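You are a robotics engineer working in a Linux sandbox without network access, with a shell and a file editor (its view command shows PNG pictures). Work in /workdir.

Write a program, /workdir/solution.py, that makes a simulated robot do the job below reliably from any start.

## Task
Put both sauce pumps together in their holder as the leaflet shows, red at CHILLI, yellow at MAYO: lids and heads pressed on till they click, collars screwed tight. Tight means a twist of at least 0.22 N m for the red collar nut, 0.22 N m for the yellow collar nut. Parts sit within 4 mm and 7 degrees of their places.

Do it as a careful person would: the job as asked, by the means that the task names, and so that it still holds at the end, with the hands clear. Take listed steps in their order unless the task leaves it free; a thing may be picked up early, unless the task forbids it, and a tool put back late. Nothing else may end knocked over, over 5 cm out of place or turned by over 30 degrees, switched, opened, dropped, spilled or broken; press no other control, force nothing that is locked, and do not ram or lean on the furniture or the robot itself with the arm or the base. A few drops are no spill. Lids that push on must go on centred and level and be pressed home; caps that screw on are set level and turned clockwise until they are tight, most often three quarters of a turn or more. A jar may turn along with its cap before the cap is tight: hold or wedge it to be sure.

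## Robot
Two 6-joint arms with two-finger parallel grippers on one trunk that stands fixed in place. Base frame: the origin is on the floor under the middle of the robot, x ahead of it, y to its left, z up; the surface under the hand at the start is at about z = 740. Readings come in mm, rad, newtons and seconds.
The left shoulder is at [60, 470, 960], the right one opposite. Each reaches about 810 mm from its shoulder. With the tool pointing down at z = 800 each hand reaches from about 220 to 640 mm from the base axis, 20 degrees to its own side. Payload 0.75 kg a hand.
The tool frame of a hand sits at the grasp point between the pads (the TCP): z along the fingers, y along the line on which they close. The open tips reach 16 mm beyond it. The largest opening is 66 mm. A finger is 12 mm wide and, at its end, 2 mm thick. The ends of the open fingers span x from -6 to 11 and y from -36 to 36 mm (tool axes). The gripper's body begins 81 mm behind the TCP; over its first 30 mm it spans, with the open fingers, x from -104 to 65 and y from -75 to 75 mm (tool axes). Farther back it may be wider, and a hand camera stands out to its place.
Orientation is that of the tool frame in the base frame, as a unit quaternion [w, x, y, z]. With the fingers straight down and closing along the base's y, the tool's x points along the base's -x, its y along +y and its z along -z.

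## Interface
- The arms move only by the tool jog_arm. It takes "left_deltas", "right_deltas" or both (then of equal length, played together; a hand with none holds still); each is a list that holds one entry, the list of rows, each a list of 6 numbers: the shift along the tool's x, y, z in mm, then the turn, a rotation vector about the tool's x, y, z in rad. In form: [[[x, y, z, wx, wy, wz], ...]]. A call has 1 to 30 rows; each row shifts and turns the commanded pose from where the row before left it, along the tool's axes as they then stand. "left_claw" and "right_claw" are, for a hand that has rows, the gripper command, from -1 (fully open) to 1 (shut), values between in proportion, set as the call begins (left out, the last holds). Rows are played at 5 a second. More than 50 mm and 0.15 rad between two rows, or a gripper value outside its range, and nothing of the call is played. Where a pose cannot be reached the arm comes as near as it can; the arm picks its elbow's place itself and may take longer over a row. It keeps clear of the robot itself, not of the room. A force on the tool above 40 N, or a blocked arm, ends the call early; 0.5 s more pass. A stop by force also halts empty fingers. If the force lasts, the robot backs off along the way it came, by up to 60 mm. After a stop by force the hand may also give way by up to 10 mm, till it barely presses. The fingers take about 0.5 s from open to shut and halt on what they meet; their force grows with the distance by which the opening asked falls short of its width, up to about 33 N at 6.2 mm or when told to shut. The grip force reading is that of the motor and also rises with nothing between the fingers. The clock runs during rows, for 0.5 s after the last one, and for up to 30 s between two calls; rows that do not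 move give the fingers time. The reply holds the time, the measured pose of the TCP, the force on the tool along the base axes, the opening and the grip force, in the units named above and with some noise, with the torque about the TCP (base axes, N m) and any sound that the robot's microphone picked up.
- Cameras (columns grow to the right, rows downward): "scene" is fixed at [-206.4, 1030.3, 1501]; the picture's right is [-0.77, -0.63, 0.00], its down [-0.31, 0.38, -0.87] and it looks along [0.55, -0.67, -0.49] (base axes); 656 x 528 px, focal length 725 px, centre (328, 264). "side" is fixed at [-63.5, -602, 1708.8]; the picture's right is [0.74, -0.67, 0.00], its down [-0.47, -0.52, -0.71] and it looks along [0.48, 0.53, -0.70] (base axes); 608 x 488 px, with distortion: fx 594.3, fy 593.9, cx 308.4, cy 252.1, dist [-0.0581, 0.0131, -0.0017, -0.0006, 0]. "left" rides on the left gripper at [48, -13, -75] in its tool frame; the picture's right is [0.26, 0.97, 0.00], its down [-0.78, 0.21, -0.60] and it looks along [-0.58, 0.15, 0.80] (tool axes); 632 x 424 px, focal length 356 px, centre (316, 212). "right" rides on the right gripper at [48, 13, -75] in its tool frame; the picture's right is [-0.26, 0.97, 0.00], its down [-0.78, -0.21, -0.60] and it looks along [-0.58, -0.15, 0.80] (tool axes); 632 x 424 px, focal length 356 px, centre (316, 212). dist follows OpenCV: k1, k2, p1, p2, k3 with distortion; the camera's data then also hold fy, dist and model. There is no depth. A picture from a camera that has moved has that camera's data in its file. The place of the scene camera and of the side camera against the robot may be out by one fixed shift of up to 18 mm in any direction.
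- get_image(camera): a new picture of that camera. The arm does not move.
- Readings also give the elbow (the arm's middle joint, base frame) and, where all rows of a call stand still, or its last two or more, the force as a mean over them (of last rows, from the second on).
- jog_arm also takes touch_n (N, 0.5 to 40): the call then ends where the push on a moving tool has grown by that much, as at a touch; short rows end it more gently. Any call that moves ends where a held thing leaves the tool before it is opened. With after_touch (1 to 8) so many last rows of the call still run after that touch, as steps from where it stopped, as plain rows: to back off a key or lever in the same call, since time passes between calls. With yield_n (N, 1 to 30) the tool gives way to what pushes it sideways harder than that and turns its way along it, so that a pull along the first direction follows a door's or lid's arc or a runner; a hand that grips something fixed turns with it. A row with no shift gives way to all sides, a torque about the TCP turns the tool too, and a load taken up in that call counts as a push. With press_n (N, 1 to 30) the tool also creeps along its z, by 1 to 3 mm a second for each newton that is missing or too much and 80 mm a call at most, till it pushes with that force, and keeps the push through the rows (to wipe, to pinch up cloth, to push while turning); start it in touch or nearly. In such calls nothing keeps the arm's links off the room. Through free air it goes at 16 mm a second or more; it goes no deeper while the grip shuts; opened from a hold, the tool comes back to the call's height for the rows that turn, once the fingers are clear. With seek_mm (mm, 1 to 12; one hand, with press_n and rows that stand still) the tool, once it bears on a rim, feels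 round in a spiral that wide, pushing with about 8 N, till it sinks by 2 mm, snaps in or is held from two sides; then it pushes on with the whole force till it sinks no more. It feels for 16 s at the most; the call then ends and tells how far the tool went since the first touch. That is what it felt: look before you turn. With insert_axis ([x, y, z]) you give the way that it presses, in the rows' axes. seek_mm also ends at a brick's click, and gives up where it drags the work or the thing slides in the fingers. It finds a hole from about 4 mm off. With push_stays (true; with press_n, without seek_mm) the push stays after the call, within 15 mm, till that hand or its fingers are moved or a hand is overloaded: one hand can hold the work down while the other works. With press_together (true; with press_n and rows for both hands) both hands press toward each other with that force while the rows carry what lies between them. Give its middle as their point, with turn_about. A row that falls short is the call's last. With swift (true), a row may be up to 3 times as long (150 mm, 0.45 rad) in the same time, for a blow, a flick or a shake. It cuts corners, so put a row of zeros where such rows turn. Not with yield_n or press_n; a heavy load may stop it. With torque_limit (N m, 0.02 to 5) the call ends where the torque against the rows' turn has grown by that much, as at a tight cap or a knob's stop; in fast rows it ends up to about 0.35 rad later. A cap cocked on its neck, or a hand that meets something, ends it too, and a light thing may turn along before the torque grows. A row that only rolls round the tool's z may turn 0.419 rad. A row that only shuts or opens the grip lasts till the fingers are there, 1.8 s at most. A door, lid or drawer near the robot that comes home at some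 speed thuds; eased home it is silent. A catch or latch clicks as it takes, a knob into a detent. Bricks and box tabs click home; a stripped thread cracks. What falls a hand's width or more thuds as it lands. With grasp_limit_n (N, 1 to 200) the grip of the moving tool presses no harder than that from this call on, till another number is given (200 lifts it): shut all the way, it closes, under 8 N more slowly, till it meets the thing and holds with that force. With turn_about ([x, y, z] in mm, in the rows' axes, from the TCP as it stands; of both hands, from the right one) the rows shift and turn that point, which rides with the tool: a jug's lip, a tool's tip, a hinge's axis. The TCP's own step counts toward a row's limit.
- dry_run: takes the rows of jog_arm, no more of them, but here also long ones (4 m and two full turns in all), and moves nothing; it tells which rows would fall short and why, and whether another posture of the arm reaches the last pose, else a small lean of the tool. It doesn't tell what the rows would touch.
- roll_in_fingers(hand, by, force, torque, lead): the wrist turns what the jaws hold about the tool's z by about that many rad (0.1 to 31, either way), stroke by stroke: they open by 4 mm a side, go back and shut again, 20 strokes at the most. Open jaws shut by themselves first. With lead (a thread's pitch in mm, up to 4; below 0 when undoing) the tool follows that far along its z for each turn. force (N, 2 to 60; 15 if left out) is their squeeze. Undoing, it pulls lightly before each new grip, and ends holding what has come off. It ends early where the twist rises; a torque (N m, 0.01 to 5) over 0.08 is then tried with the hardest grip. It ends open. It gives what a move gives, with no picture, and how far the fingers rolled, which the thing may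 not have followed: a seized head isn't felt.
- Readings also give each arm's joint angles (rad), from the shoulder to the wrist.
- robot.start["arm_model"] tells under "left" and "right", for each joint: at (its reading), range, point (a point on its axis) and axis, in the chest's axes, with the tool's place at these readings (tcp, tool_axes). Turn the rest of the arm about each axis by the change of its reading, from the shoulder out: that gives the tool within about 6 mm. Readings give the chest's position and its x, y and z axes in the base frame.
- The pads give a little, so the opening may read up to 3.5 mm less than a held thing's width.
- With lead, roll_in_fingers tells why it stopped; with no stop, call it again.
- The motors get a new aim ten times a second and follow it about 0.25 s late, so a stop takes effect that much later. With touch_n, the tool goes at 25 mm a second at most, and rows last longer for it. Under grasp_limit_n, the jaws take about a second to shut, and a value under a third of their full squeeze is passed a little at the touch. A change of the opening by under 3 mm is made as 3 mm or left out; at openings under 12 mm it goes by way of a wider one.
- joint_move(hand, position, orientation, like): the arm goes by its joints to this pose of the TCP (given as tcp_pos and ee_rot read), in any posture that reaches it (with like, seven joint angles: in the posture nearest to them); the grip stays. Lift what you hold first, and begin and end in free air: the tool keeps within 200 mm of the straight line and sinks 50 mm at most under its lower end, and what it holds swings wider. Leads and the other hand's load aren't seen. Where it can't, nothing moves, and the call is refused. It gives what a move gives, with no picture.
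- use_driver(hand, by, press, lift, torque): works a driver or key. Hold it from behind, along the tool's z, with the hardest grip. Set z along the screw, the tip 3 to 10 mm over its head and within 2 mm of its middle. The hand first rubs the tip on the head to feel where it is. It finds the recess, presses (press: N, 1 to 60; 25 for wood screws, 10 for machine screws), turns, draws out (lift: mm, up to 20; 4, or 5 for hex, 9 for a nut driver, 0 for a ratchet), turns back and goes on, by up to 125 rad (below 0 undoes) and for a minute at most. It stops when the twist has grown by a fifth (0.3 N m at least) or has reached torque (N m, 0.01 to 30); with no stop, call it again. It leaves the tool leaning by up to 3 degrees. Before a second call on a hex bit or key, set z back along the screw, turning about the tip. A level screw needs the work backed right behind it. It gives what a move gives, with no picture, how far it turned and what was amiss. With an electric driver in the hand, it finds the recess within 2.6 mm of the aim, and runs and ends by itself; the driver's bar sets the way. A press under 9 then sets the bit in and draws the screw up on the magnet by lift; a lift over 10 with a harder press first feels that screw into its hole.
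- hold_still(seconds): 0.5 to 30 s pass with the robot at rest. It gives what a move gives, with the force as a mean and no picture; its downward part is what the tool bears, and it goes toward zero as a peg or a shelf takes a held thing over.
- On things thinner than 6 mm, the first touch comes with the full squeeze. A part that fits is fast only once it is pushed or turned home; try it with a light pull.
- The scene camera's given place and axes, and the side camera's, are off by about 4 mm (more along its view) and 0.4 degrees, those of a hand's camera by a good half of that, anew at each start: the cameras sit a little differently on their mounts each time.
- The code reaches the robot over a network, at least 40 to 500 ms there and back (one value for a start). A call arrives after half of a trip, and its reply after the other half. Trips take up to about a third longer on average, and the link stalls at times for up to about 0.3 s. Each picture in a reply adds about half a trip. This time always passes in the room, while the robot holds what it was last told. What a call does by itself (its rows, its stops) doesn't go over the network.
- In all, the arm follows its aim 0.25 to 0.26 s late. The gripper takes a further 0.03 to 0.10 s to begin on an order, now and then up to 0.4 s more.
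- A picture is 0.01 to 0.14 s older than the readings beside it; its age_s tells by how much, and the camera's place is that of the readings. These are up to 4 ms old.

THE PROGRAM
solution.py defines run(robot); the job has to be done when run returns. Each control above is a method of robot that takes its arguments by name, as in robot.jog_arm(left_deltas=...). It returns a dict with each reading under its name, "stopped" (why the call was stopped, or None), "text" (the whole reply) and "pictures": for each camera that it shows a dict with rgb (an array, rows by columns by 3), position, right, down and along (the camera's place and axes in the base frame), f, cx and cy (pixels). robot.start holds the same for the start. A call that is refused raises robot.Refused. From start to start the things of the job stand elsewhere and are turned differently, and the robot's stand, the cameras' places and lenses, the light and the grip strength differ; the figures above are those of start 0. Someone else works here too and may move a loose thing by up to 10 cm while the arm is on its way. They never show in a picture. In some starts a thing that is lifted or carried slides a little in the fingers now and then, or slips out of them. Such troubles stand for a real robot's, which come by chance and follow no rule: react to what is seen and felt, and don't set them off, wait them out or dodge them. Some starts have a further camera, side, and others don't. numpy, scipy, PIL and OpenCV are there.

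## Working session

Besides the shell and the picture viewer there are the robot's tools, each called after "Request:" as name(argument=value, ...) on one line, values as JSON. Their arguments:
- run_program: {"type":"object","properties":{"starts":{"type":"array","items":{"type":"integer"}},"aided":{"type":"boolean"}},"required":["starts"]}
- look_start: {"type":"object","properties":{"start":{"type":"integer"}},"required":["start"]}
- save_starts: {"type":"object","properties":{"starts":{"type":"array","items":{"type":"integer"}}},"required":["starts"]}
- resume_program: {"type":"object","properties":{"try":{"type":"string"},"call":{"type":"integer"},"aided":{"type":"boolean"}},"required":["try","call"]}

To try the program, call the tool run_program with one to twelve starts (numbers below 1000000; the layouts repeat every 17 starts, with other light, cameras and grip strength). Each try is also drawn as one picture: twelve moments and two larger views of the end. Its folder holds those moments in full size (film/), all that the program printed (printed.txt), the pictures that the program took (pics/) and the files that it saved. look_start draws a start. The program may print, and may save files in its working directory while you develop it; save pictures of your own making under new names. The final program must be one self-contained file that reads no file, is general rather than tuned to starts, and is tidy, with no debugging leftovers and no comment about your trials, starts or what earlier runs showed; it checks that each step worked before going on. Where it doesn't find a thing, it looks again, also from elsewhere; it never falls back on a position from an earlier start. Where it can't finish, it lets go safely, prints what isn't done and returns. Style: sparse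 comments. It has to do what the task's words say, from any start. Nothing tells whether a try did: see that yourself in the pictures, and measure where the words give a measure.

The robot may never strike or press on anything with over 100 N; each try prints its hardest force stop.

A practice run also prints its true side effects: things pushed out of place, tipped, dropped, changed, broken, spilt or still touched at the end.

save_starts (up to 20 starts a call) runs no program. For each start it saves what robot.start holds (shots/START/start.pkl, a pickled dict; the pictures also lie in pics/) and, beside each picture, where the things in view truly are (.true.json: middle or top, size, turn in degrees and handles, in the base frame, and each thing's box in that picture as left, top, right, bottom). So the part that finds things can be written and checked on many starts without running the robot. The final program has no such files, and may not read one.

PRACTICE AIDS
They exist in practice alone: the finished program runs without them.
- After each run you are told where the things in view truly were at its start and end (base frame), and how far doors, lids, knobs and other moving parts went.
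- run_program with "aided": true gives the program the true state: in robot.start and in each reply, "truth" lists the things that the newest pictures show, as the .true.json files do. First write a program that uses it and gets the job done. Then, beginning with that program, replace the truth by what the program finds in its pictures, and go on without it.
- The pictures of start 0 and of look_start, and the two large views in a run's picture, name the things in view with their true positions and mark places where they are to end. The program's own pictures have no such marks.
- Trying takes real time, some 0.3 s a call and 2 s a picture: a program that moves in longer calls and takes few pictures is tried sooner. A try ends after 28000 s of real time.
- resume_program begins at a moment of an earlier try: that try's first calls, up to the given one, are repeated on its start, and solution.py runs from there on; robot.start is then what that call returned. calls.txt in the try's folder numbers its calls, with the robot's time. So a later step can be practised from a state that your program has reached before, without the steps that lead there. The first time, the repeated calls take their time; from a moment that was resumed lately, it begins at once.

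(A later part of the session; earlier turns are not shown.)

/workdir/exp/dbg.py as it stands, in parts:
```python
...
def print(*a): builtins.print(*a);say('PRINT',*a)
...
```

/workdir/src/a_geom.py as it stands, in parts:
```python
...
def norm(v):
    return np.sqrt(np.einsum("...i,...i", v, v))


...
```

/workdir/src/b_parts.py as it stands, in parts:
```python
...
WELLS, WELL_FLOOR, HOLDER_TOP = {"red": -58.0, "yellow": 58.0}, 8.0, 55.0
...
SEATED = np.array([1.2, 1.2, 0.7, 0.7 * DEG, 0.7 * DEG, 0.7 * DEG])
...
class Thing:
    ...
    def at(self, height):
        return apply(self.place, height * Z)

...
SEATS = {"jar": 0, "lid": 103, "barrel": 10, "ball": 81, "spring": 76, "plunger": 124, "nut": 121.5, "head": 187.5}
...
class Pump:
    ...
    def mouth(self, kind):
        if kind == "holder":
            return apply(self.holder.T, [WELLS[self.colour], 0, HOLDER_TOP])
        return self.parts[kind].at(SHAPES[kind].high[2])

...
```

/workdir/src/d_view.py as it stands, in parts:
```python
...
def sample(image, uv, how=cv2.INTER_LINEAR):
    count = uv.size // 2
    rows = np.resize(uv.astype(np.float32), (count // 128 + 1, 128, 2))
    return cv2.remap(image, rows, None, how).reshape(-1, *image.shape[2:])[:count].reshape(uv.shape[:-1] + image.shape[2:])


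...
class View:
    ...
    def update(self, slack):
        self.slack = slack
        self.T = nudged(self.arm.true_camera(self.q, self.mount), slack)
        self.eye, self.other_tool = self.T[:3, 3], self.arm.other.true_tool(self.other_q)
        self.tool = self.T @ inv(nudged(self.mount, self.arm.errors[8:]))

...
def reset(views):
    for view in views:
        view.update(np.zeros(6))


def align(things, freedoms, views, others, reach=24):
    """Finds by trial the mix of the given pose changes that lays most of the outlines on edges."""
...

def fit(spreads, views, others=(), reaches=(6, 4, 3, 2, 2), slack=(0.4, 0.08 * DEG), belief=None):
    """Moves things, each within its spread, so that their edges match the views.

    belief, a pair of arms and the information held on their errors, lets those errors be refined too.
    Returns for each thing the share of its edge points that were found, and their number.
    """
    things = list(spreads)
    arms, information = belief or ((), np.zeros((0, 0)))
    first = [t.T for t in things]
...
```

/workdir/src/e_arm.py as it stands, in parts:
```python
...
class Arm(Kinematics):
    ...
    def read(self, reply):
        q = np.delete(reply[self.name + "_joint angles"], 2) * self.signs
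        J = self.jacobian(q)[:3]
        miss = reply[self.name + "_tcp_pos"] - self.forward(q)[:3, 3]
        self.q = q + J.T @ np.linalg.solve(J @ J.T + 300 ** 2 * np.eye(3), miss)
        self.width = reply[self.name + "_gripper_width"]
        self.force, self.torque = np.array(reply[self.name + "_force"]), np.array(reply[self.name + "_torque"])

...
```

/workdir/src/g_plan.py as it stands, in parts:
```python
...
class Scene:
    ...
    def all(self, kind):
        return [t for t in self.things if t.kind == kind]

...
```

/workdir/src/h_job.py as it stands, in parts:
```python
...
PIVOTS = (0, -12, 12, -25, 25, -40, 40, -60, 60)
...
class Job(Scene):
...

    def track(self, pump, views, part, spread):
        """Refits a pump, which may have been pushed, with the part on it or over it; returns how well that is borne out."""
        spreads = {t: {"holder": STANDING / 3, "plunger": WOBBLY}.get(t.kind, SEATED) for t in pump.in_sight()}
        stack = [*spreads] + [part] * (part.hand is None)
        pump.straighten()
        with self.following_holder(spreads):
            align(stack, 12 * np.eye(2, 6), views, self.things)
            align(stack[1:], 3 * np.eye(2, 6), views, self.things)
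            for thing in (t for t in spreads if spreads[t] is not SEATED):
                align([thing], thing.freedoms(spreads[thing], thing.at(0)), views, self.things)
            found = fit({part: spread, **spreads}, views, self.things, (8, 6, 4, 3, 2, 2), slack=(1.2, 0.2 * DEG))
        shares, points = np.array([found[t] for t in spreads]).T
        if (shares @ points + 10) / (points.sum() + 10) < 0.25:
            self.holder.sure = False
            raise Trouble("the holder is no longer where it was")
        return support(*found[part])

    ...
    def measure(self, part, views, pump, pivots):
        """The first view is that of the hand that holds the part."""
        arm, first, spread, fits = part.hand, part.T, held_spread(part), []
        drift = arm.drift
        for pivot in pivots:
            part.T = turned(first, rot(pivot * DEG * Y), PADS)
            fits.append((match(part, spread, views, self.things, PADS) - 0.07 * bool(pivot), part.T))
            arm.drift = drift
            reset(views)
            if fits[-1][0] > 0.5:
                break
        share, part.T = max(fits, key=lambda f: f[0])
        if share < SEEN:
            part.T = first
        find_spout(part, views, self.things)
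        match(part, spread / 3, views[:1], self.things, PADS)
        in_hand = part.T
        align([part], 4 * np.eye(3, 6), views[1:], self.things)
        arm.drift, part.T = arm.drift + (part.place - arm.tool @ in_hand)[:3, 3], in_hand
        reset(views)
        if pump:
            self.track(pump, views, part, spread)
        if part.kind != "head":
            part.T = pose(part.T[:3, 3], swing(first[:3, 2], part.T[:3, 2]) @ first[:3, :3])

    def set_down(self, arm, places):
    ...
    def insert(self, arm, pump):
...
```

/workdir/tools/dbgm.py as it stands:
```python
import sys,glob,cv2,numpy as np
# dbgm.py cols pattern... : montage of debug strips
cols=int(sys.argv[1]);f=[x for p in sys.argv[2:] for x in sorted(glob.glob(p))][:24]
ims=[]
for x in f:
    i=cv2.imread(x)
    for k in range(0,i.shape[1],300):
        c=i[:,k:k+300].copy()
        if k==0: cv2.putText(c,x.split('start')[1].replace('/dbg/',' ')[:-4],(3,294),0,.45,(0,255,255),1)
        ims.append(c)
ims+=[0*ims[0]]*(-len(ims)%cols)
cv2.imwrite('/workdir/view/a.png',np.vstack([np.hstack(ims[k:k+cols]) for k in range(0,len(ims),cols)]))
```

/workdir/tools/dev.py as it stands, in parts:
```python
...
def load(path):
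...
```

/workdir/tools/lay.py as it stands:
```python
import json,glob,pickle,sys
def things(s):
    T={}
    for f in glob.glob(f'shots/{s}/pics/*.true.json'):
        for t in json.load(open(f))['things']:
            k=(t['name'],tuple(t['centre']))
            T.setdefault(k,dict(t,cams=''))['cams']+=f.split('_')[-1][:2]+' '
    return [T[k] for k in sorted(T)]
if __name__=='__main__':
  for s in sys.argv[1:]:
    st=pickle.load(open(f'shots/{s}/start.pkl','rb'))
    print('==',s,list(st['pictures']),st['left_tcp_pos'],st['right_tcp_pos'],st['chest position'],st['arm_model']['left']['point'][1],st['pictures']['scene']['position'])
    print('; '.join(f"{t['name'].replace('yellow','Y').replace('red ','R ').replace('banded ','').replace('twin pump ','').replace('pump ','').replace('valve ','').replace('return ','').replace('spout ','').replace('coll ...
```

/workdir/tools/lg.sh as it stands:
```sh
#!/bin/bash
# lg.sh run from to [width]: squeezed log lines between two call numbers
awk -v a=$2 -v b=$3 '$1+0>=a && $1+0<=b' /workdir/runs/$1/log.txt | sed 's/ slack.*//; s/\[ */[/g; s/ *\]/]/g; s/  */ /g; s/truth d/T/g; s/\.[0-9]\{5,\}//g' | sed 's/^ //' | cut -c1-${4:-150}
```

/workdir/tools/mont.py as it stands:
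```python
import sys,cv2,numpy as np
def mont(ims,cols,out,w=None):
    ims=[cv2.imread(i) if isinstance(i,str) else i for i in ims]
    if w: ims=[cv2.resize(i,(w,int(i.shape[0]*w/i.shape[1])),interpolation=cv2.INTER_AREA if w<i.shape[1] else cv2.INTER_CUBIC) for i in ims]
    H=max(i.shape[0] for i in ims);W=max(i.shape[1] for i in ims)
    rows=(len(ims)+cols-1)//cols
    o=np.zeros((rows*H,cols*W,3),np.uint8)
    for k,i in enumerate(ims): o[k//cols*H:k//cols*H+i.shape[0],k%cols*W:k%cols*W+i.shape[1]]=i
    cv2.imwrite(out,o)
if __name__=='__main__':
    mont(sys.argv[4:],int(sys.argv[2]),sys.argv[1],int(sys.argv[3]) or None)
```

View /workdir/view/a.png

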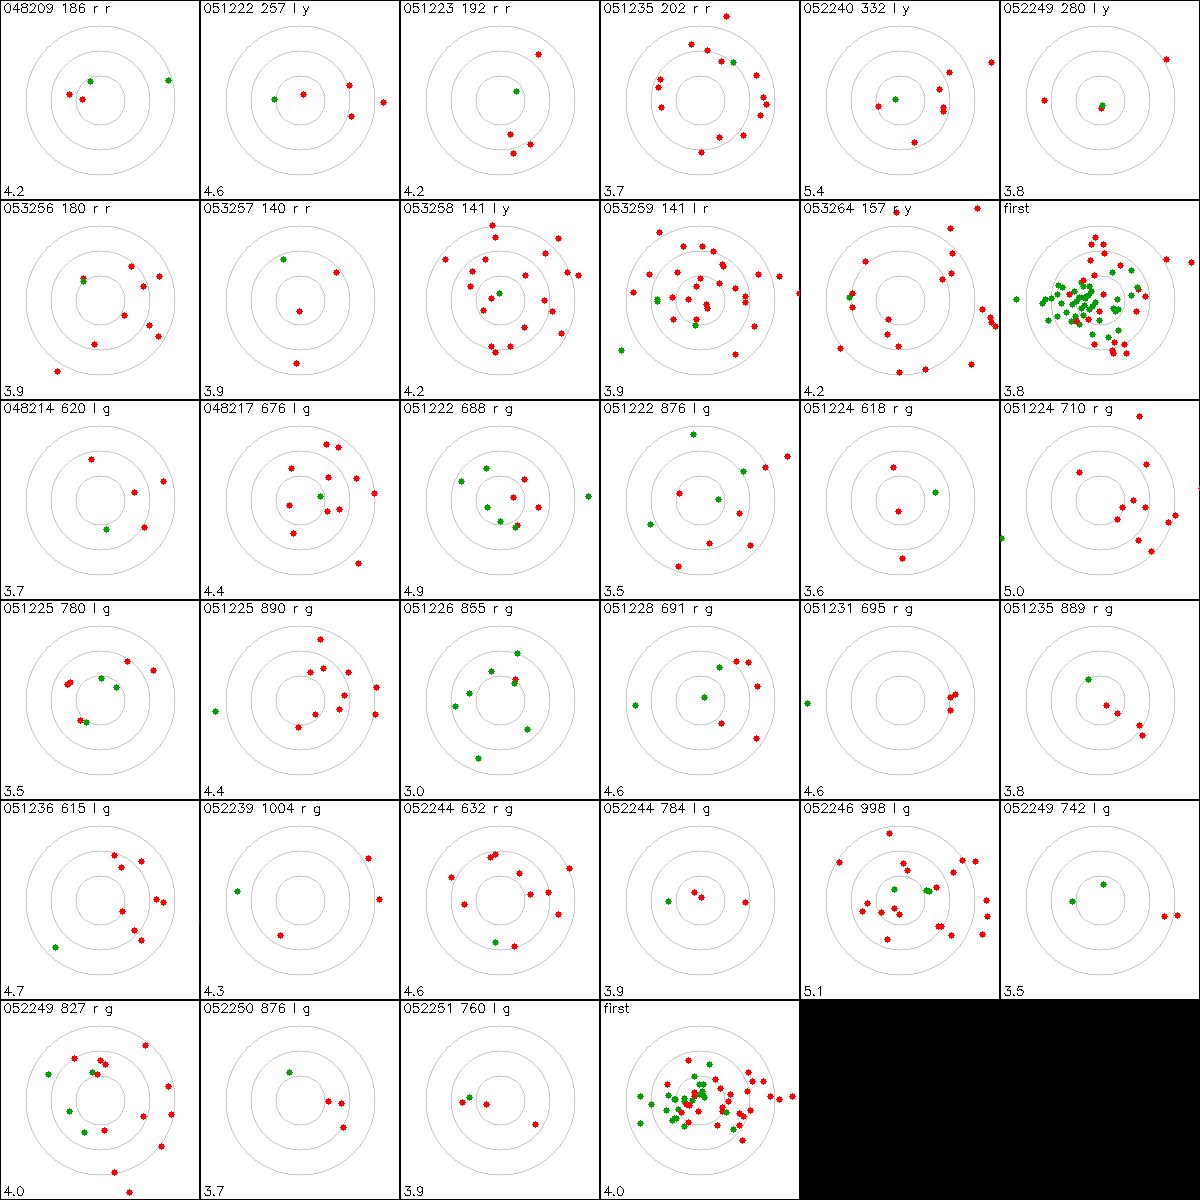

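```bash
cd /workdir; tools/lg.sh 053_start259 270 640 330 | grep -v "match\|around\| fit \|settle\|best\|rival" | cut -c1-150 | awk 'NR<42 || NR>62' | head -70
```

```text
273 dip 854 (2) 4.5 F[-3.7 3.5 2.8] T[-0.3 0.9 -0.8] y-21 t1
284 lid T1 T[3.2 2. 0.2] y-21 t1 | holder T0 T[-4.8 1.1 0.5] y-80 t0 | jar T1 T[-3.4 0.8 0.2] y-97 t0
284 inspect left (10) lean 1
288 dip 853 (2) 3.7 F[-3.9 3.2 2.8] T[3.5 2.1 0.5] y-21 t0
293 dip 853 (2) 3.7 F[-0.4 0.5 6.] T[3.3 1.2 0.5] y-22 t1
300 dip 853 (2) 3.6 F[-2.8 2.1 2.8] T[3.8 1.3 0.5] y-22 t0
309 dip 853 (2) 4.1 F[-0.2 -0.3 2.4] T[3.2 1.1 0.] y-22 t1
322 lid T1 T[-2.5 0.3 0.6] y-22 t1 | holder T0 T[-3.3 1.3 0.5] y-80 t0 | jar T0 T[-2.1 0.8 0.] y-97 t0
322 inspect left (12) lean 1
330 dip 853 (3) 1.6 F[-0.9 2.2 6.5] T[-3.5 -0.1 0.4] y-22 t4
332 descend (2) [-2.3 1.5 -4.4] F[2. -1.5 10.9] T[-3. 0.2 0.6] y-23 t4
341 dip 853 (3) 4.4 F[-0.1 -0.2 5.2] T[-2.4 0.8 0.6] y-23 t3
347 dip 853 (3) 2.1 F[0.2 1.7 9.1] T[-2.5 0.4 0.9] y-23 t4
350 descend (3) [-2. -0.2 -2.9] F[1.8 -0.3 12.5] T[-3. -0.1 1.1] y-23 t5
353 descend (3) [-0.4 0.4 -3.1] F[-0.4 1.4 11.8] T[-2.7 0.1 0.9] y-23 t5
357 lid T5 T[1.6 1.1 -0.1] y-23 t5 | holder T0 T[-7.1 0.3 0.5] y-80 t0 | jar T0 T[-4.3 0.9 -0.4] y-97 t0
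357 inspect left (4) lean 1
362 descend (1) [0.3 0.7 -6.3] F[-3. 0.9 11.7] T[1.7 1.5 -0.3] y-23 t1
366 lid T2 T[2.1 1. -0.7] y-23 t1 | holder T1 T[-6.5 -0.2 0.5] y-80 t0 | jar T0 T[-1.8 2.2 1.7] y-95 t4
366 inspect left (4) lean 4
369 descend (1) [-2.9 0.4 -7.4] F[0.3 0.2 13.1] T[2.6 1.5 -0.4] y-23 t1
374 lid T1 T[3.3 1.7 0.2] y-23 t1 | holder T0 T[-5.8 1.4 0.5] y-80 t0 | jar T1 T[-4.4 0.6 0.2] y-93 t0
374 inspect left (5) lean 3
376 descend (1) [-1.9 0.3 -7.2] F[-0.7 0.2 12.8] T[3.4 1.9 -0.2] y-24 t0
381 lid T1 T[4. 1. -0.9] y-24 t0 | holder T1 T[-8.5 1.8 0.5] y-80 t0 | jar T1 T[-5.4 1.2 -0.6] y-93 t0
381 inspect left (5) lean 3
383 descend (1) [-2.8 0.1 -8.2] F[0.4 -1.5 12.2] T[4.2 1.3 -1.2] y-24 t0
395 lid T1 T[1.1 1.7 0.] y-24 t0 | holder T1 T[-5.3 1.8 0.5] y-80 t0 | jar T1 T[-2.3 1.7 -0.3] y-94 t0
395 inspect left (12) lean 3
396 PRINT the red lid sticks on its way down; trying again
396 back_off 
397 fit_part red lid 
397 insert left 
417 lid T1 T[-1.1 1.3 -0.] y-24 t2 | holder T1 T[-2.7 1.7 0.5] y-80 t0 | jar T0 T[-1.4 1.6 -0.2] y-94 t0
417 inspect left (14) lean 2
417 feed left jar 0 0.8 
421 dip 854 (2) 3.9 F[-0.2 -0.6 6.3] T[-0.9 0.9 -0.1] y-23 t0
425 dip 854 (2) 3.6 F[-3.9 3.4 8.9] T[-1. 1.7 0.2] y-23 t1
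430 dip 854 (2) 3.9 F[-3.5 2.3 4.1] T[-1. 1.2 -0.1] y-23 t1
442 lid T1 T[3. 1.2 0.3] y-24 t1 | holder T1 T[-4.5 1.2 0.5] y-80 t0 | jar T0 T[-2.8 1.6 0.2] y-94 t0
442 inspect left (11) lean 3
566 descend (2) [-0.9 -0.8 -4.2] F[2.7 -0.4 12.1] T[-1.3 -0.5 -0.2] y-25 t5
570 dip 854 (1) 6.2 F[-3.7 3.3 3.3] T[-1.1 0. -0.5] y-25 t5
581 lid T5 T[2. 1. 0.1] y-25 t5 | holder T0 T[-4.2 1.3 0.4] y-80 t0 | jar T0 T[-3.1 1.3 0.2] y-94 t0
581 inspect left (10) lean 1
584 dip 853 (2) 4.4 F[0.6 0.6 7.6] T[1.8 1.2 -0.2] y-25 t0
585 PRINT the red lid does not go past the jar; trying again
585 back_off 
586 fit_part red lid 
586 set_down left 
597 inspect left (6) lean 6
606 descend (1) [1.9 -1.9 -0.6] F[-0.6 0.9 6.9] T[-1.1 -0. 0.9] y-35 t1
608 locate red lid 
622 confirm red lid (0) True
622 take left red lid 
626 confirm red lid 0.26 (0) True
632 reach_round left (6) lean 0 miss [-0.9 -0.2 -0.7]
633 shut left (1) 37.8
634 insert left 
```

```bash
cd /workdir && tools/lg.sh 053_start259 240 445 400 | grep "match\| fit " | cut -c1-220 | awk '$1==284||$1==442||$1==417||$1<270' | head -30; python3 tools/dbgm.py 6 runs/053_start259/dbg/0284_meas*.jpg runs/053_start259/dbg/0322_meas*.jpg runs/053_start259/dbg/0417_meas*.jpg runs/053_start259/dbg/0442_meas*.jpg; python3 -c "
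import pickle,glob,numpy as np
for f in sorted(glob.glob('runs/053_start259/dbg/*measure_lid.pkl')): print(f[-20:-16],np.round(pickle.load(open(f,'rb'))['drift'][0],1),end='; ')"
```

```text
252 match red lid 0.40 d[-0.6 0.7 2.7 -0.2 -0.4 0.2] T[3.5 0.8 0.4] y-21 t0
252 match red lid 0.47 d[4.2 0.8 3.3 0.3 10.9 0.1] T[2.7 0.8 0.9] y-21 t0
252 match red lid 0.40 d[-5.4 0.7 3.1 0.9 -12.3 -0.4] T[4.3 0.3 0.] y-21 t0
252 match red lid 0.30 d[1.3 0.3 -6.7 -0.2 4.1 -0.] T[1.1 -1.4 -10.4] y-21 t0
252 match red lid 0.36 d[-6.1 0.1 8.7 -1.2 -10.1 2.3] T[2.1 1.6 4.2] y-21 t0
252 match red lid 0.24 d[1.3 -0.1 3.1 -0.1 1.7 0.5] T[0.1 -2.8 -1.2] y-21 t0
252 match red lid 0.16 d[-3.5 -0.3 -1.4 -0.3 -1.7 -0.1] T[4.8 3.6 -6.6] y-21 t0
252 match red lid 0.24 d[-6.4 0.4 4.7 0.7 -0.8 0.4] T[-5.5 -9.6 -1.7] y-21 t0
252 match red lid 0.15 d[-3.6 -0.6 5.7 -0.2 -1.7 -0.8] T[5.8 4.6 -2.2] y-21 t0
252 match red lid 0.56 d[-0. -0.1 -0.4 0.2 1. 0.] T[3.5 0.3 0.] y-21 t0
252 fit lid 0.62/537 d[-0.6 0.6 2.5 0.3 -0. 0.] | holder 0.79/217 d[6.1 0.1 0. 0. -0. 0.3] | jar 0.86/518 d[5.8 -1.2 -1.4 -0.3 -0.4 92.8]
284 match red lid 0.52 d[-0.2 -0.3 -0.1 0. -0.4 0.] T[0.4 1.7 -0.7] y-21 t1
284 match red lid 0.50 d[0. -0. 0. 0. -0.1 0.] T[2.4 0.6 0.2] y-21 t1
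284 fit lid 0.51/522 d[-0.2 -0.3 -0. 0.1 -0.4 0.] | holder 0.53/260 d[-0.6 -2.4 0. -0. 0. -0.5] | jar 0.58/509 d[-2.1 -2.1 -0.4 0.1 0.5 0.]
417 match red lid 0.36 d[0. 0. -0.2 -0. 0.7 -0.2] T[2.8 -0.5 0.8] y-24 t2
417 match red lid 0.43 d[5.3 0.1 0.4 -0.6 11.8 0.3] T[2.6 0.2 1.3] y-24 t2
417 match red lid 0.32 d[-2.4 0. 5.4 -0.9 -1.9 0.6] T[3. 0.6 5.9] y-24 t2
417 match red lid 0.29 d[2.5 -0.4 -4.8 0.3 7.7 0.5] T[0.3 -2.5 -5.6] y-24 t2
417 match red lid 0.37 d[-7.7 -0.3 5.1 0.4 -11.8 -1.5] T[2.9 0. 4.] y-24 t2
417 match red lid 0.27 d[1.9 -1.4 7.3 1. 7.1 0.4] T[-2.2 -4.6 5.4] y-24 t2
417 match red lid 0.25 d[1.2 0.4 9.8 -0.4 -0.5 -0.4] T[8.9 6.1 7.7] y-24 t2
417 match red lid 0.25 d[-5. -0.3 1.2 0.3 -5. -0.2] T[-6.5 -10.8 -2.3] y-24 t2
417 match red lid 0.18 d[0.8 0.3 1.8 -0.2 1.4 -0.1] T[9.9 7.5 -2.5] y-24 t2
417 match red lid 0.56 d[-0. 0. -0. -0. -0.1 0.] T[2.9 -0.1 0.8] y-24 t2
417 fit lid 0.67/584 d[-0.1 0.1 -0.2 -0.5 0.6 -0.1] | holder 0.80/192 d[-2.7 0. 0. 0. 0. 0.7] | jar 0.86/517 d[-0.7 -0.2 -0.2 -0.3 -0.2 0.]
442 match red lid 0.53 d[-0.2 -0.3 -0.3 -0.1 -0.3 0.3] T[0.1 1.3 -0.7] y-24 t1
442 match red lid 0.55 d[0. -0. -0. 0.2 0.1 -0.] T[2.5 0.4 0.1] y-24 t1
442 fit lid 0.53/500 d[-0.1 -0.3 -0.3 0.1 -0.2 0.2] | holder 0.57/263 d[1.8 0.5 0. 0. 0. -0.7] | jar 0.58/533 d[1.3 0.1 -0.4 0.1 0.1 -0.]
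0252 [ 3.3 -0.9  1.2]; 0284 [-0.9 -1.4  0. ]; 0322 [ 4.9 -0.5 -0.4]; 0357 [ 0.7 -0.8  0.8]; 0366 [ 0.3 -1.6  1.3]; 0374 [-0.6 -1.9  0.3]; 0381 [-1.4 -1.6  1.6]; 0395 [ 1.5 -1.5  0.8]; 0417 [ 4.  -1.4  0.8]; 0442 [-0.5 -0.8 -0.2]; 0477 [ 0.7 -1.3  0.3]; 0516 [ 1.7 -1.   0. ]; 0549 [ 3.4 -0.4  0.3]; 0581 [ 1.  -0.8  0.5]; 0647 [ 5.2 -0.6  0.6]; 0657 [ 0.4 -0.7  2.1]; 
```

View /workdir/view/a.png

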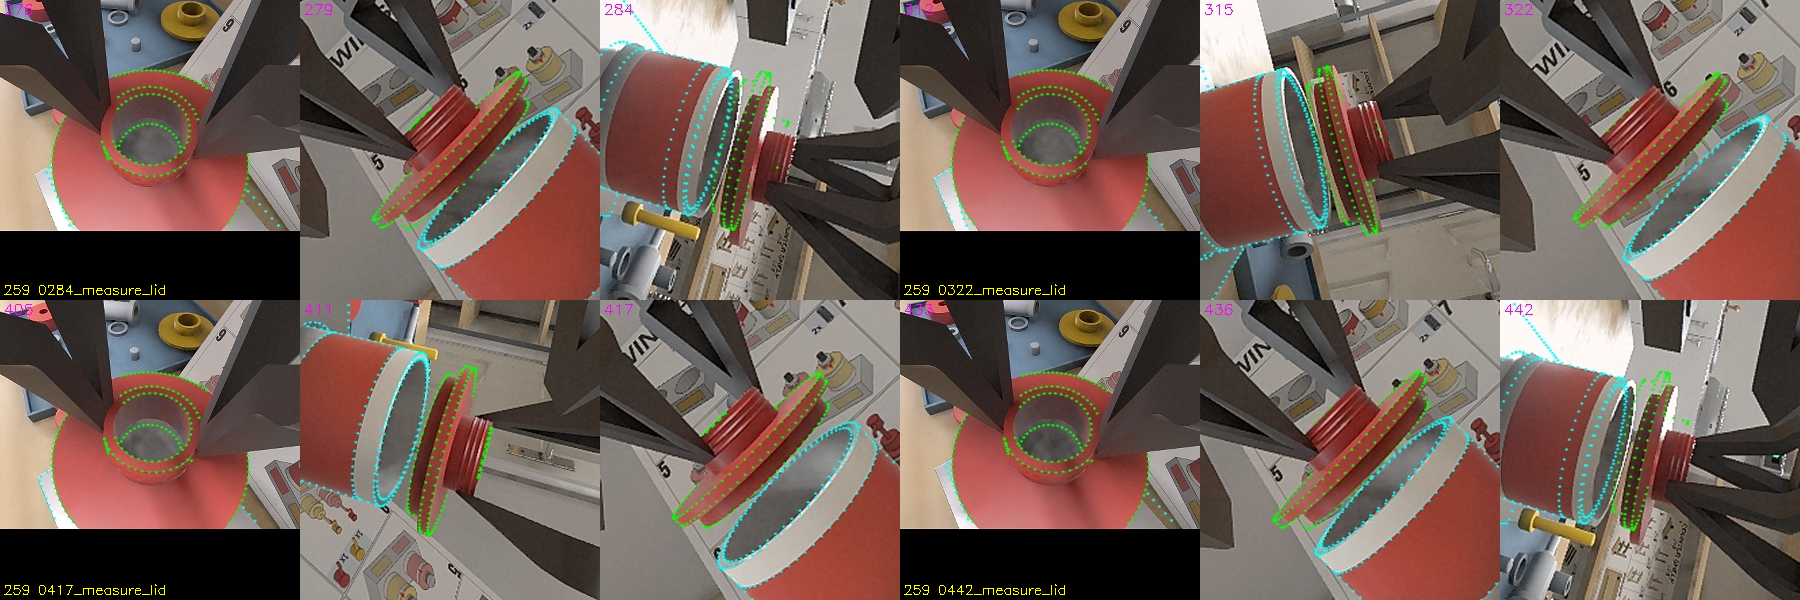

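```bash
cd /workdir && cat > tools/replay.py <<'E'
exec(open('tools/dev.py').read())
from multiprocessing import Pool
import random
def one(f):
    V,K,ts,D=load(f);part=ts[0]
    def err():
        tr=lambda t:min((np.array(x['centre'])-t.middle for x in D['truth'] if x['name'].endswith(t.kind)),key=norm,default=np.full(3,np.nan))
        g=next((t for t in ts[1:] if t.kind=={'jar':'holder','lid':'jar','barrel':'lid'}.get(part.kind,'barrel')))
        e=tr(part)-tr(g);return e if norm(e)<25 else e*np.nan
    live=err()
    for t,T in zip(K,D['before']): t.T=T
    J=Job.__new__(Job);J.things=K;J.holder=ts[1];J.arms=[part.hand,part.hand.other]
    J.pumps=[Pump(c,J.holder) for c in WELLS]
    for p in J.pumps:
        for k in SEATS:
            for t in J.all(k):
                if not t.hand and norm((t.T[:3,3]-p.mouth('holder'))[:2])<12: p.parts[k]=t
    pump=min(J.pumps,key=lambda p:norm((p.mouth('holder')-part.middle)[:2]));part.hand.drift=0*Z;reset(V)
    J.measure(part,V,pump,PIVOTS if part.kind!='ball' else [0])
    return np.r_[live,err()]
A=[f for f in sorted(glob.glob('runs/05[12]_*/dbg/*_measure_*.pkl')) if 'head' not in f and cv2.imread(f[:-3]+'jpg').shape[1]>600];random.seed(1)
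L=[f for f in sorted(glob.glob('runs/053_*/dbg/*_measure_[jl]*.pkl')) if cv2.imread(f[:-3]+'jpg').shape[1]>600]+random.sample(A,150)
R=np.array(Pool(2).map(one,L,4));pickle.dump((L,R),open(f'/tmp/replay_{sys.argv[1]}.pkl','wb'))
for k in SEATS:
    s=[f.endswith(k+'.pkl') for f in L]
    if any(s): e=norm(R[s][:,3:5]);print(k,sum(s),'live',np.sqrt(np.nanmean(R[s][:,:3]**2,0)),'now',np.sqrt(np.nanmean(R[s][:,3:]**2,0)),'>2:',(e>2).sum(),'>3:',(e>3).sum())
print([(f[5:8]+f[13:17],f[22:26],f[35:-4],round(float(norm(r[3:5])),1)) for f,r in zip(L,R) if norm(r[3:5])>2.5])
E
time OMP_NUM_THREADS=1 python3 tools/replay.py base
```

```text
multiprocessing.pool.RemoteTraceback: 
"""
Traceback (most recent call last):
  File "/workdir/tools/replay.py", line 19, in one
    J.measure(part,V,pump,PIVOTS if part.kind!='ball' else [0])
    ~~~~~~~~~^^^^^^^^^^^^^^^^^^^^^^^^^^^^^^^^^^^^^^^^^^^^^^^^^^
  File "src/h_job.py", line 211, in measure
    self.track(pump, views, part, spread)
    ~~~~~~~~~~^^^^^^^^^^^^^^^^^^^^^^^^^^^
  File "src/h_job.py", line 127, in track
    raise Trouble("the holder is no longer where it was")
Trouble: the holder is no longer where it was
"""

The above exception was the direct cause of the following exception:

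Traceback (most recent call last):
  File "/workdir/tools/replay.py", line 23, in <module>
    R=np.array(Pool(2).map(one,L,4));pickle.dump((L,R),open(f'/tmp/replay_{sys.argv[1]}.pkl','wb'))
               ~~~~~~~~~~~^^^^^^^^^
Trouble: the holder is no longer where it was

real	2m16.233s
user	4m12.025s
sys	0m3.184s
```

```bash
cd /workdir && sed -i 's/^    J.measure(part,V,pump,PIVOTS if part.kind!=.ball. else \[0\])/    with contextlib.suppress(Trouble): J.measure(part,V,pump,PIVOTS if part.kind!="ball" else [0])/' tools/replay.py && time OMP_NUM_THREADS=1 python3 tools/replay.py base
```

```text
jar 29 live [0.67 1.12 0.76] now [0.67 1.12 0.76] >2: 3 >3: 1
lid 56 live [1.85 0.69 0.38] now [1.95 0.73 0.37] >2: 8 >3: 8
barrel 16 live [0.72 0.82 0.71] now [0.72 0.82 0.71] >2: 1 >3: 0
ball 16 live [0.85 1.01 0.61] now [0.85 1.01 0.61] >2: 3 >3: 0
spring 43 live [1.1  0.88 0.99] now [1.05 0.9  0.96] >2: 4 >3: 2
plunger 19 live [0.63 0.57 0.64] now [0.63 0.57 0.64] >2: 0 >3: 0
nut 16 live [0.56 0.76 0.68] now [0.51 0.72 0.69] >2: 0 >3: 0
[('053t258', '0118', 'jar', 3.7), ('053t259', '0252', 'lid', 5.4), ('053t259', '0284', 'lid', 3.2), ('053t259', '0322', 'lid', 7.1), ('053t259', '0395', 'lid', 3.5), ('053t259', '0477', 'lid', 5.1), ('053t259', '0516', 'lid', 3.7), ('053t259', '0549', 'lid', 5.2), ('053t259', '0581', 'lid', 6.1), ('052t240', '0919', 'spring', 3.8), ('052t244', '0814', 'spring', 2.7), ('051t225', '0916', 'spring', 2.5), ('052t246', '1109', 'spring', 4.1), ('052t240', '0827', 'ball', 2.7)]
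real	2m10.911s
user	4m2.002s
sys	0m3.557s
```

```bash
cd /workdir && python3 - <<'E'
import sys;sys.path.insert(0,'tools');from sub import sub
sub('src/d_view.py','''def fit(spreads, views''','''def apparent_shift(things, directions, views, others):
    """How far from their places things seem to be, within the given directions."""
    before, origin = [t.T for t in things], things[0].at(0)
    align(things, np.c_[directions, 0 * directions], views, others)
    shift = things[0].at(0) - origin
    for thing, T in zip(things, before):
        thing.T = T
    return shift


def fit(spreads, views''')
sub('src/h_job.py','''        in_hand = part.T
        align([part], 4 * np.eye(3, 6), views[1:], self.things)
        arm.drift, part.T = arm.drift + (part.place - arm.tool @ in_hand)[:3, 3], in_hand
        reset(views)
        if pump:
            self.track(pump, views, part, spread)
''','''        if pump:
            self.track(pump, views, part, spread)
        else:
            self.find_drift(part, views)
''')
sub('src/h_job.py','''            for thing in (t for t in spreads if spreads[t] is not SEATED):
''','''            for view in (v for v in views if not v.arm.held):
                view.update(np.r_[-apparent_shift(stack, 4 * view.T[:3, :2].T, [view], self.things), 0 * Z])
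            if part.hand:
                self.find_drift(part, views)
            for thing in (t for t in spreads if spreads[t] is not SEATED):
''')
sub('src/h_job.py','''    def track(self, pump''','''    def find_drift(self, part, views):
        """Corrects where a hand is thought to be, by where the other hand sees its part."""
        part.hand.drift = part.hand.drift + apparent_shift([part], 6 * np.eye(3), views[1:], self.things)
        for view in views:
            view.update(view.slack)

    def track(self, pump''')
E
time OMP_NUM_THREADS=1 python3 tools/replay.py reg
```

```text
jar 29 live [0.67 1.12 0.76] now [0.63 1.01 0.75] >2: 2 >3: 1
lid 56 live [1.85 0.69 0.38] now [0.77 0.65 0.65] >2: 1 >3: 1
barrel 16 live [0.72 0.82 0.71] now [0.95 0.83 0.6 ] >2: 1 >3: 0
ball 16 live [0.85 1.01 0.61] now [0.87 1.02 0.63] >2: 3 >3: 0
spring 43 live [1.1  0.88 0.99] now [0.77 0.78 0.79] >2: 1 >3: 1
plunger 19 live [0.63 0.57 0.64] now [0.63 0.54 0.6 ] >2: 0 >3: 0
nut 16 live [0.56 0.76 0.68] now [0.47 0.65 0.68] >2: 0 >3: 0
[('053t258', '0118', 'jar', 3.7), ('053t259', '0477', 'lid', 3.4), ('052t240', '0919', 'spring', 3.7), ('051t228', '0486', 'barrel', 2.7), ('052t240', '0827', 'ball', 2.7)]
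real	2m29.494s
user	4m36.347s
sys	0m4.488s
```

```bash
cd /workdir && python3 - <<'E'
import sys;sys.path.insert(0,'tools');from sub import sub
sub('src/h_job.py','view.update(np.r_[-apparent_shift(','view.update(view.slack - np.r_[apparent_shift(')
import pickle,numpy as np
L,R=pickle.load(open('/tmp/replay_reg.pkl','rb'));n=lambda a:np.linalg.norm(a,axis=1)
d=n(R[:,3:])-n(R[:,:3])
for k in np.argsort(-np.nan_to_num(d))[:5]: print(L[k],R[k].round(1))
print((d<-1).sum(),(d>1).sum())
E
OMP_NUM_THREADS=1 python3 tools/headfit.py
```

```text
runs/052_start249/dbg/0430_measure_lid.pkl [ 0.5 -0.3 -0.3  1.8 -0.9 -4.1]
runs/051_start228/dbg/0486_measure_barrel.pkl [ 0.2  1.  -2.1  2.4  1.3 -1.5]
runs/052_start244/dbg/0720_measure_spring.pkl [ 0.8  0.4  0.2  1.3 -0.9 -0.6]
runs/051_start222/dbg/0903_measure_spring.pkl [ 0.1  0.5  0.4 -0.2  0.6  1.3]
runs/051_start231/dbg/0574_measure_ball.pkl [ 0.1  0.2 -0.3 -0.6  0.4  0.7]
10 1
222:0.6,0.4,-3.0/-0 223:0.5,0.2,-1.7/0 224:-1.6,0.1,-0.2/0 225:-0.2,-2.8,-0.8/-1 226:-0.3,1.4,0.3/0 228:0.3,1.0,0.1/1 230:0.1,-1.7,2.6/-17 230:-0.4,0.2,-1.6/1 231:-2.1,-1.5,1.2/0 231:2.2,-1.2,-0.3/1 235:3.0,-1.3,-0.8/-0 236:-3.0,-0.9,1.6/0 237:0.3,2.1,-1.6/0 240:0.9,0.7,-3.2/0 241:-1.7,0.0,-0.4/-0 243:0.9,-1.7,-0.5/1 244:2.4,0.7,-0.1/-1 250:-0.1,-1.2,0.2/1 251:-1.0,-0.5,-0.9/0 254:-1.4,0.5,0.2/0
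rms [1.49 1.24 1.43 3.76]
```

```bash
cd /workdir && sed -n 1,45p src/d_view.py; grep -n "FINGER\b" -A3 src/c_kin.py | head -40; grep -n "def hand_shape" -A14 src/*.py; python3 tools/dbgm.py 6 $(tr ' ' '\n' < /tmp/heads.txt | grep "222\|225\|235\|236\|240\|244" | awk 'NR%2==1')
```

```text
# ---------------------------------------------------------------- pictures and pose fitting

def ramp(x, low, high):
    return np.clip((x - low) / (high - low), 0, 1)


def sample(image, uv, how=cv2.INTER_LINEAR):
    count = uv.size // 2
    rows = np.resize(uv.astype(np.float32), (count // 128 + 1, 128, 2))
    return cv2.remap(image, rows, None, how).reshape(-1, *image.shape[2:])[:count].reshape(uv.shape[:-1] + image.shape[2:])


def across(uv, normals, reach, aside=0):
    """Places at half-pixel steps along each normal."""
    return (uv + aside * normals[:, ::-1] * [1, -1])[:, None] + np.arange(-reach, reach + 0.1, 0.5)[:, None] * normals[:, None]


def blurred(image, sigma):
    return cv2.GaussianBlur(image.astype(np.float32), (0, 0), sigma)


def camera_pose(picture):
    axes = np.array([picture["right"], picture["down"], picture["along"]]).T
    return pose(picture["position"], Rotation.from_matrix(axes).as_matrix())


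class View:
    """A picture of a hand's camera."""

    def __init__(self, picture, arm):
        self.rgb, self.arm, self.q, self.other_q = np.asarray(picture["rgb"]), arm, arm.q, arm.other.q
        self.f, self.centre = picture["f"], np.array([picture["cx"], picture["cy"]]) - 0.5
        self.mount = inv(arm.forward(arm.q)) @ camera_pose(picture)
        self.update(np.zeros(6))
        self.clear = np.zeros(self.rgb.shape[:2], np.uint8)
        self.clear[1:-1, 1:-1] = 1
        for hand, side in itertools.product((arm, arm.other), (-1, 1)):
            for pair in itertools.pairwise(apply(hand.tool, finger_sections(hand.width, side))):
                self.blank(self.clear, np.concatenate(pair))
        for box in HAND_BODY:
            self.blank(self.clear, apply(self.other_tool, box.hull))
        self.clear = cv2.erode(self.clear, np.ones((11, 11), np.uint8))

10:FINGER = np.array([(16.5, 0, 8.5, 0, 1.5), (0, -8, 11, 1.4, 8.5), (-20, -17, 15, 3.1, 17), (-33, -23, 19, 4.2, 22),
11-                   (-41, -26, 27, 4.9, 24.5), (-50, -30, 29.5, 5.7, 26.5), (-59, -26, 25, 6.5, 27), (-75, -22, 19, 6.5, 27)])
12-HAND_BODY = [Box((-25, -76, -102), (18, 76, -74)), Box((18, -36, -125), (68, 36, -70)),
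13-             Box((-112, -25, -138), (-35, 25, -92)), Box((-40, -32, -230), (30, 32, -100))]
--
21:    return np.array([[(x, side * (width / 2 + y), z) for x in (x0, x1) for y in (y0, y1)] for z, x0, x1, y0, y1 in FINGER])
22-
23-
24-def hand_shape(width):
src/c_kin.py:24:def hand_shape(width):
src/c_kin.py-25-    pieces = [np.concatenate(pair) for side in (-1, 1) for pair in itertools.pairwise(finger_sections(width, side))]
src/c_kin.py-26-    return Shape(*HAND_BODY, *[Box(P.min(0), P.max(0)) for P in pieces])
src/c_kin.py-27-
src/c_kin.py-28-
src/c_kin.py-29-class Kinematics:
src/c_kin.py-30-    """One arm. errors: six joint offsets, two sags under the hand's weight, six for the camera's mount.
src/c_kin.py-31-
src/c_kin.py-32-    drift is what is left of the hand's error at the place where it is fitting a part.
src/c_kin.py-33-    """
src/c_kin.py-34-
src/c_kin.py-35-    SPREAD = np.r_[np.array([1, 0.5, 0.5, 3, 3, 3, 0.2, 0.2]) * DEG, [1.5] * 3, [0.2 * DEG] * 3]
src/c_kin.py-36-
src/c_kin.py-37-    def __init__(self, shoulder):
src/c_kin.py-38-        self.shoulder = np.asarray(shoulder, float)
```

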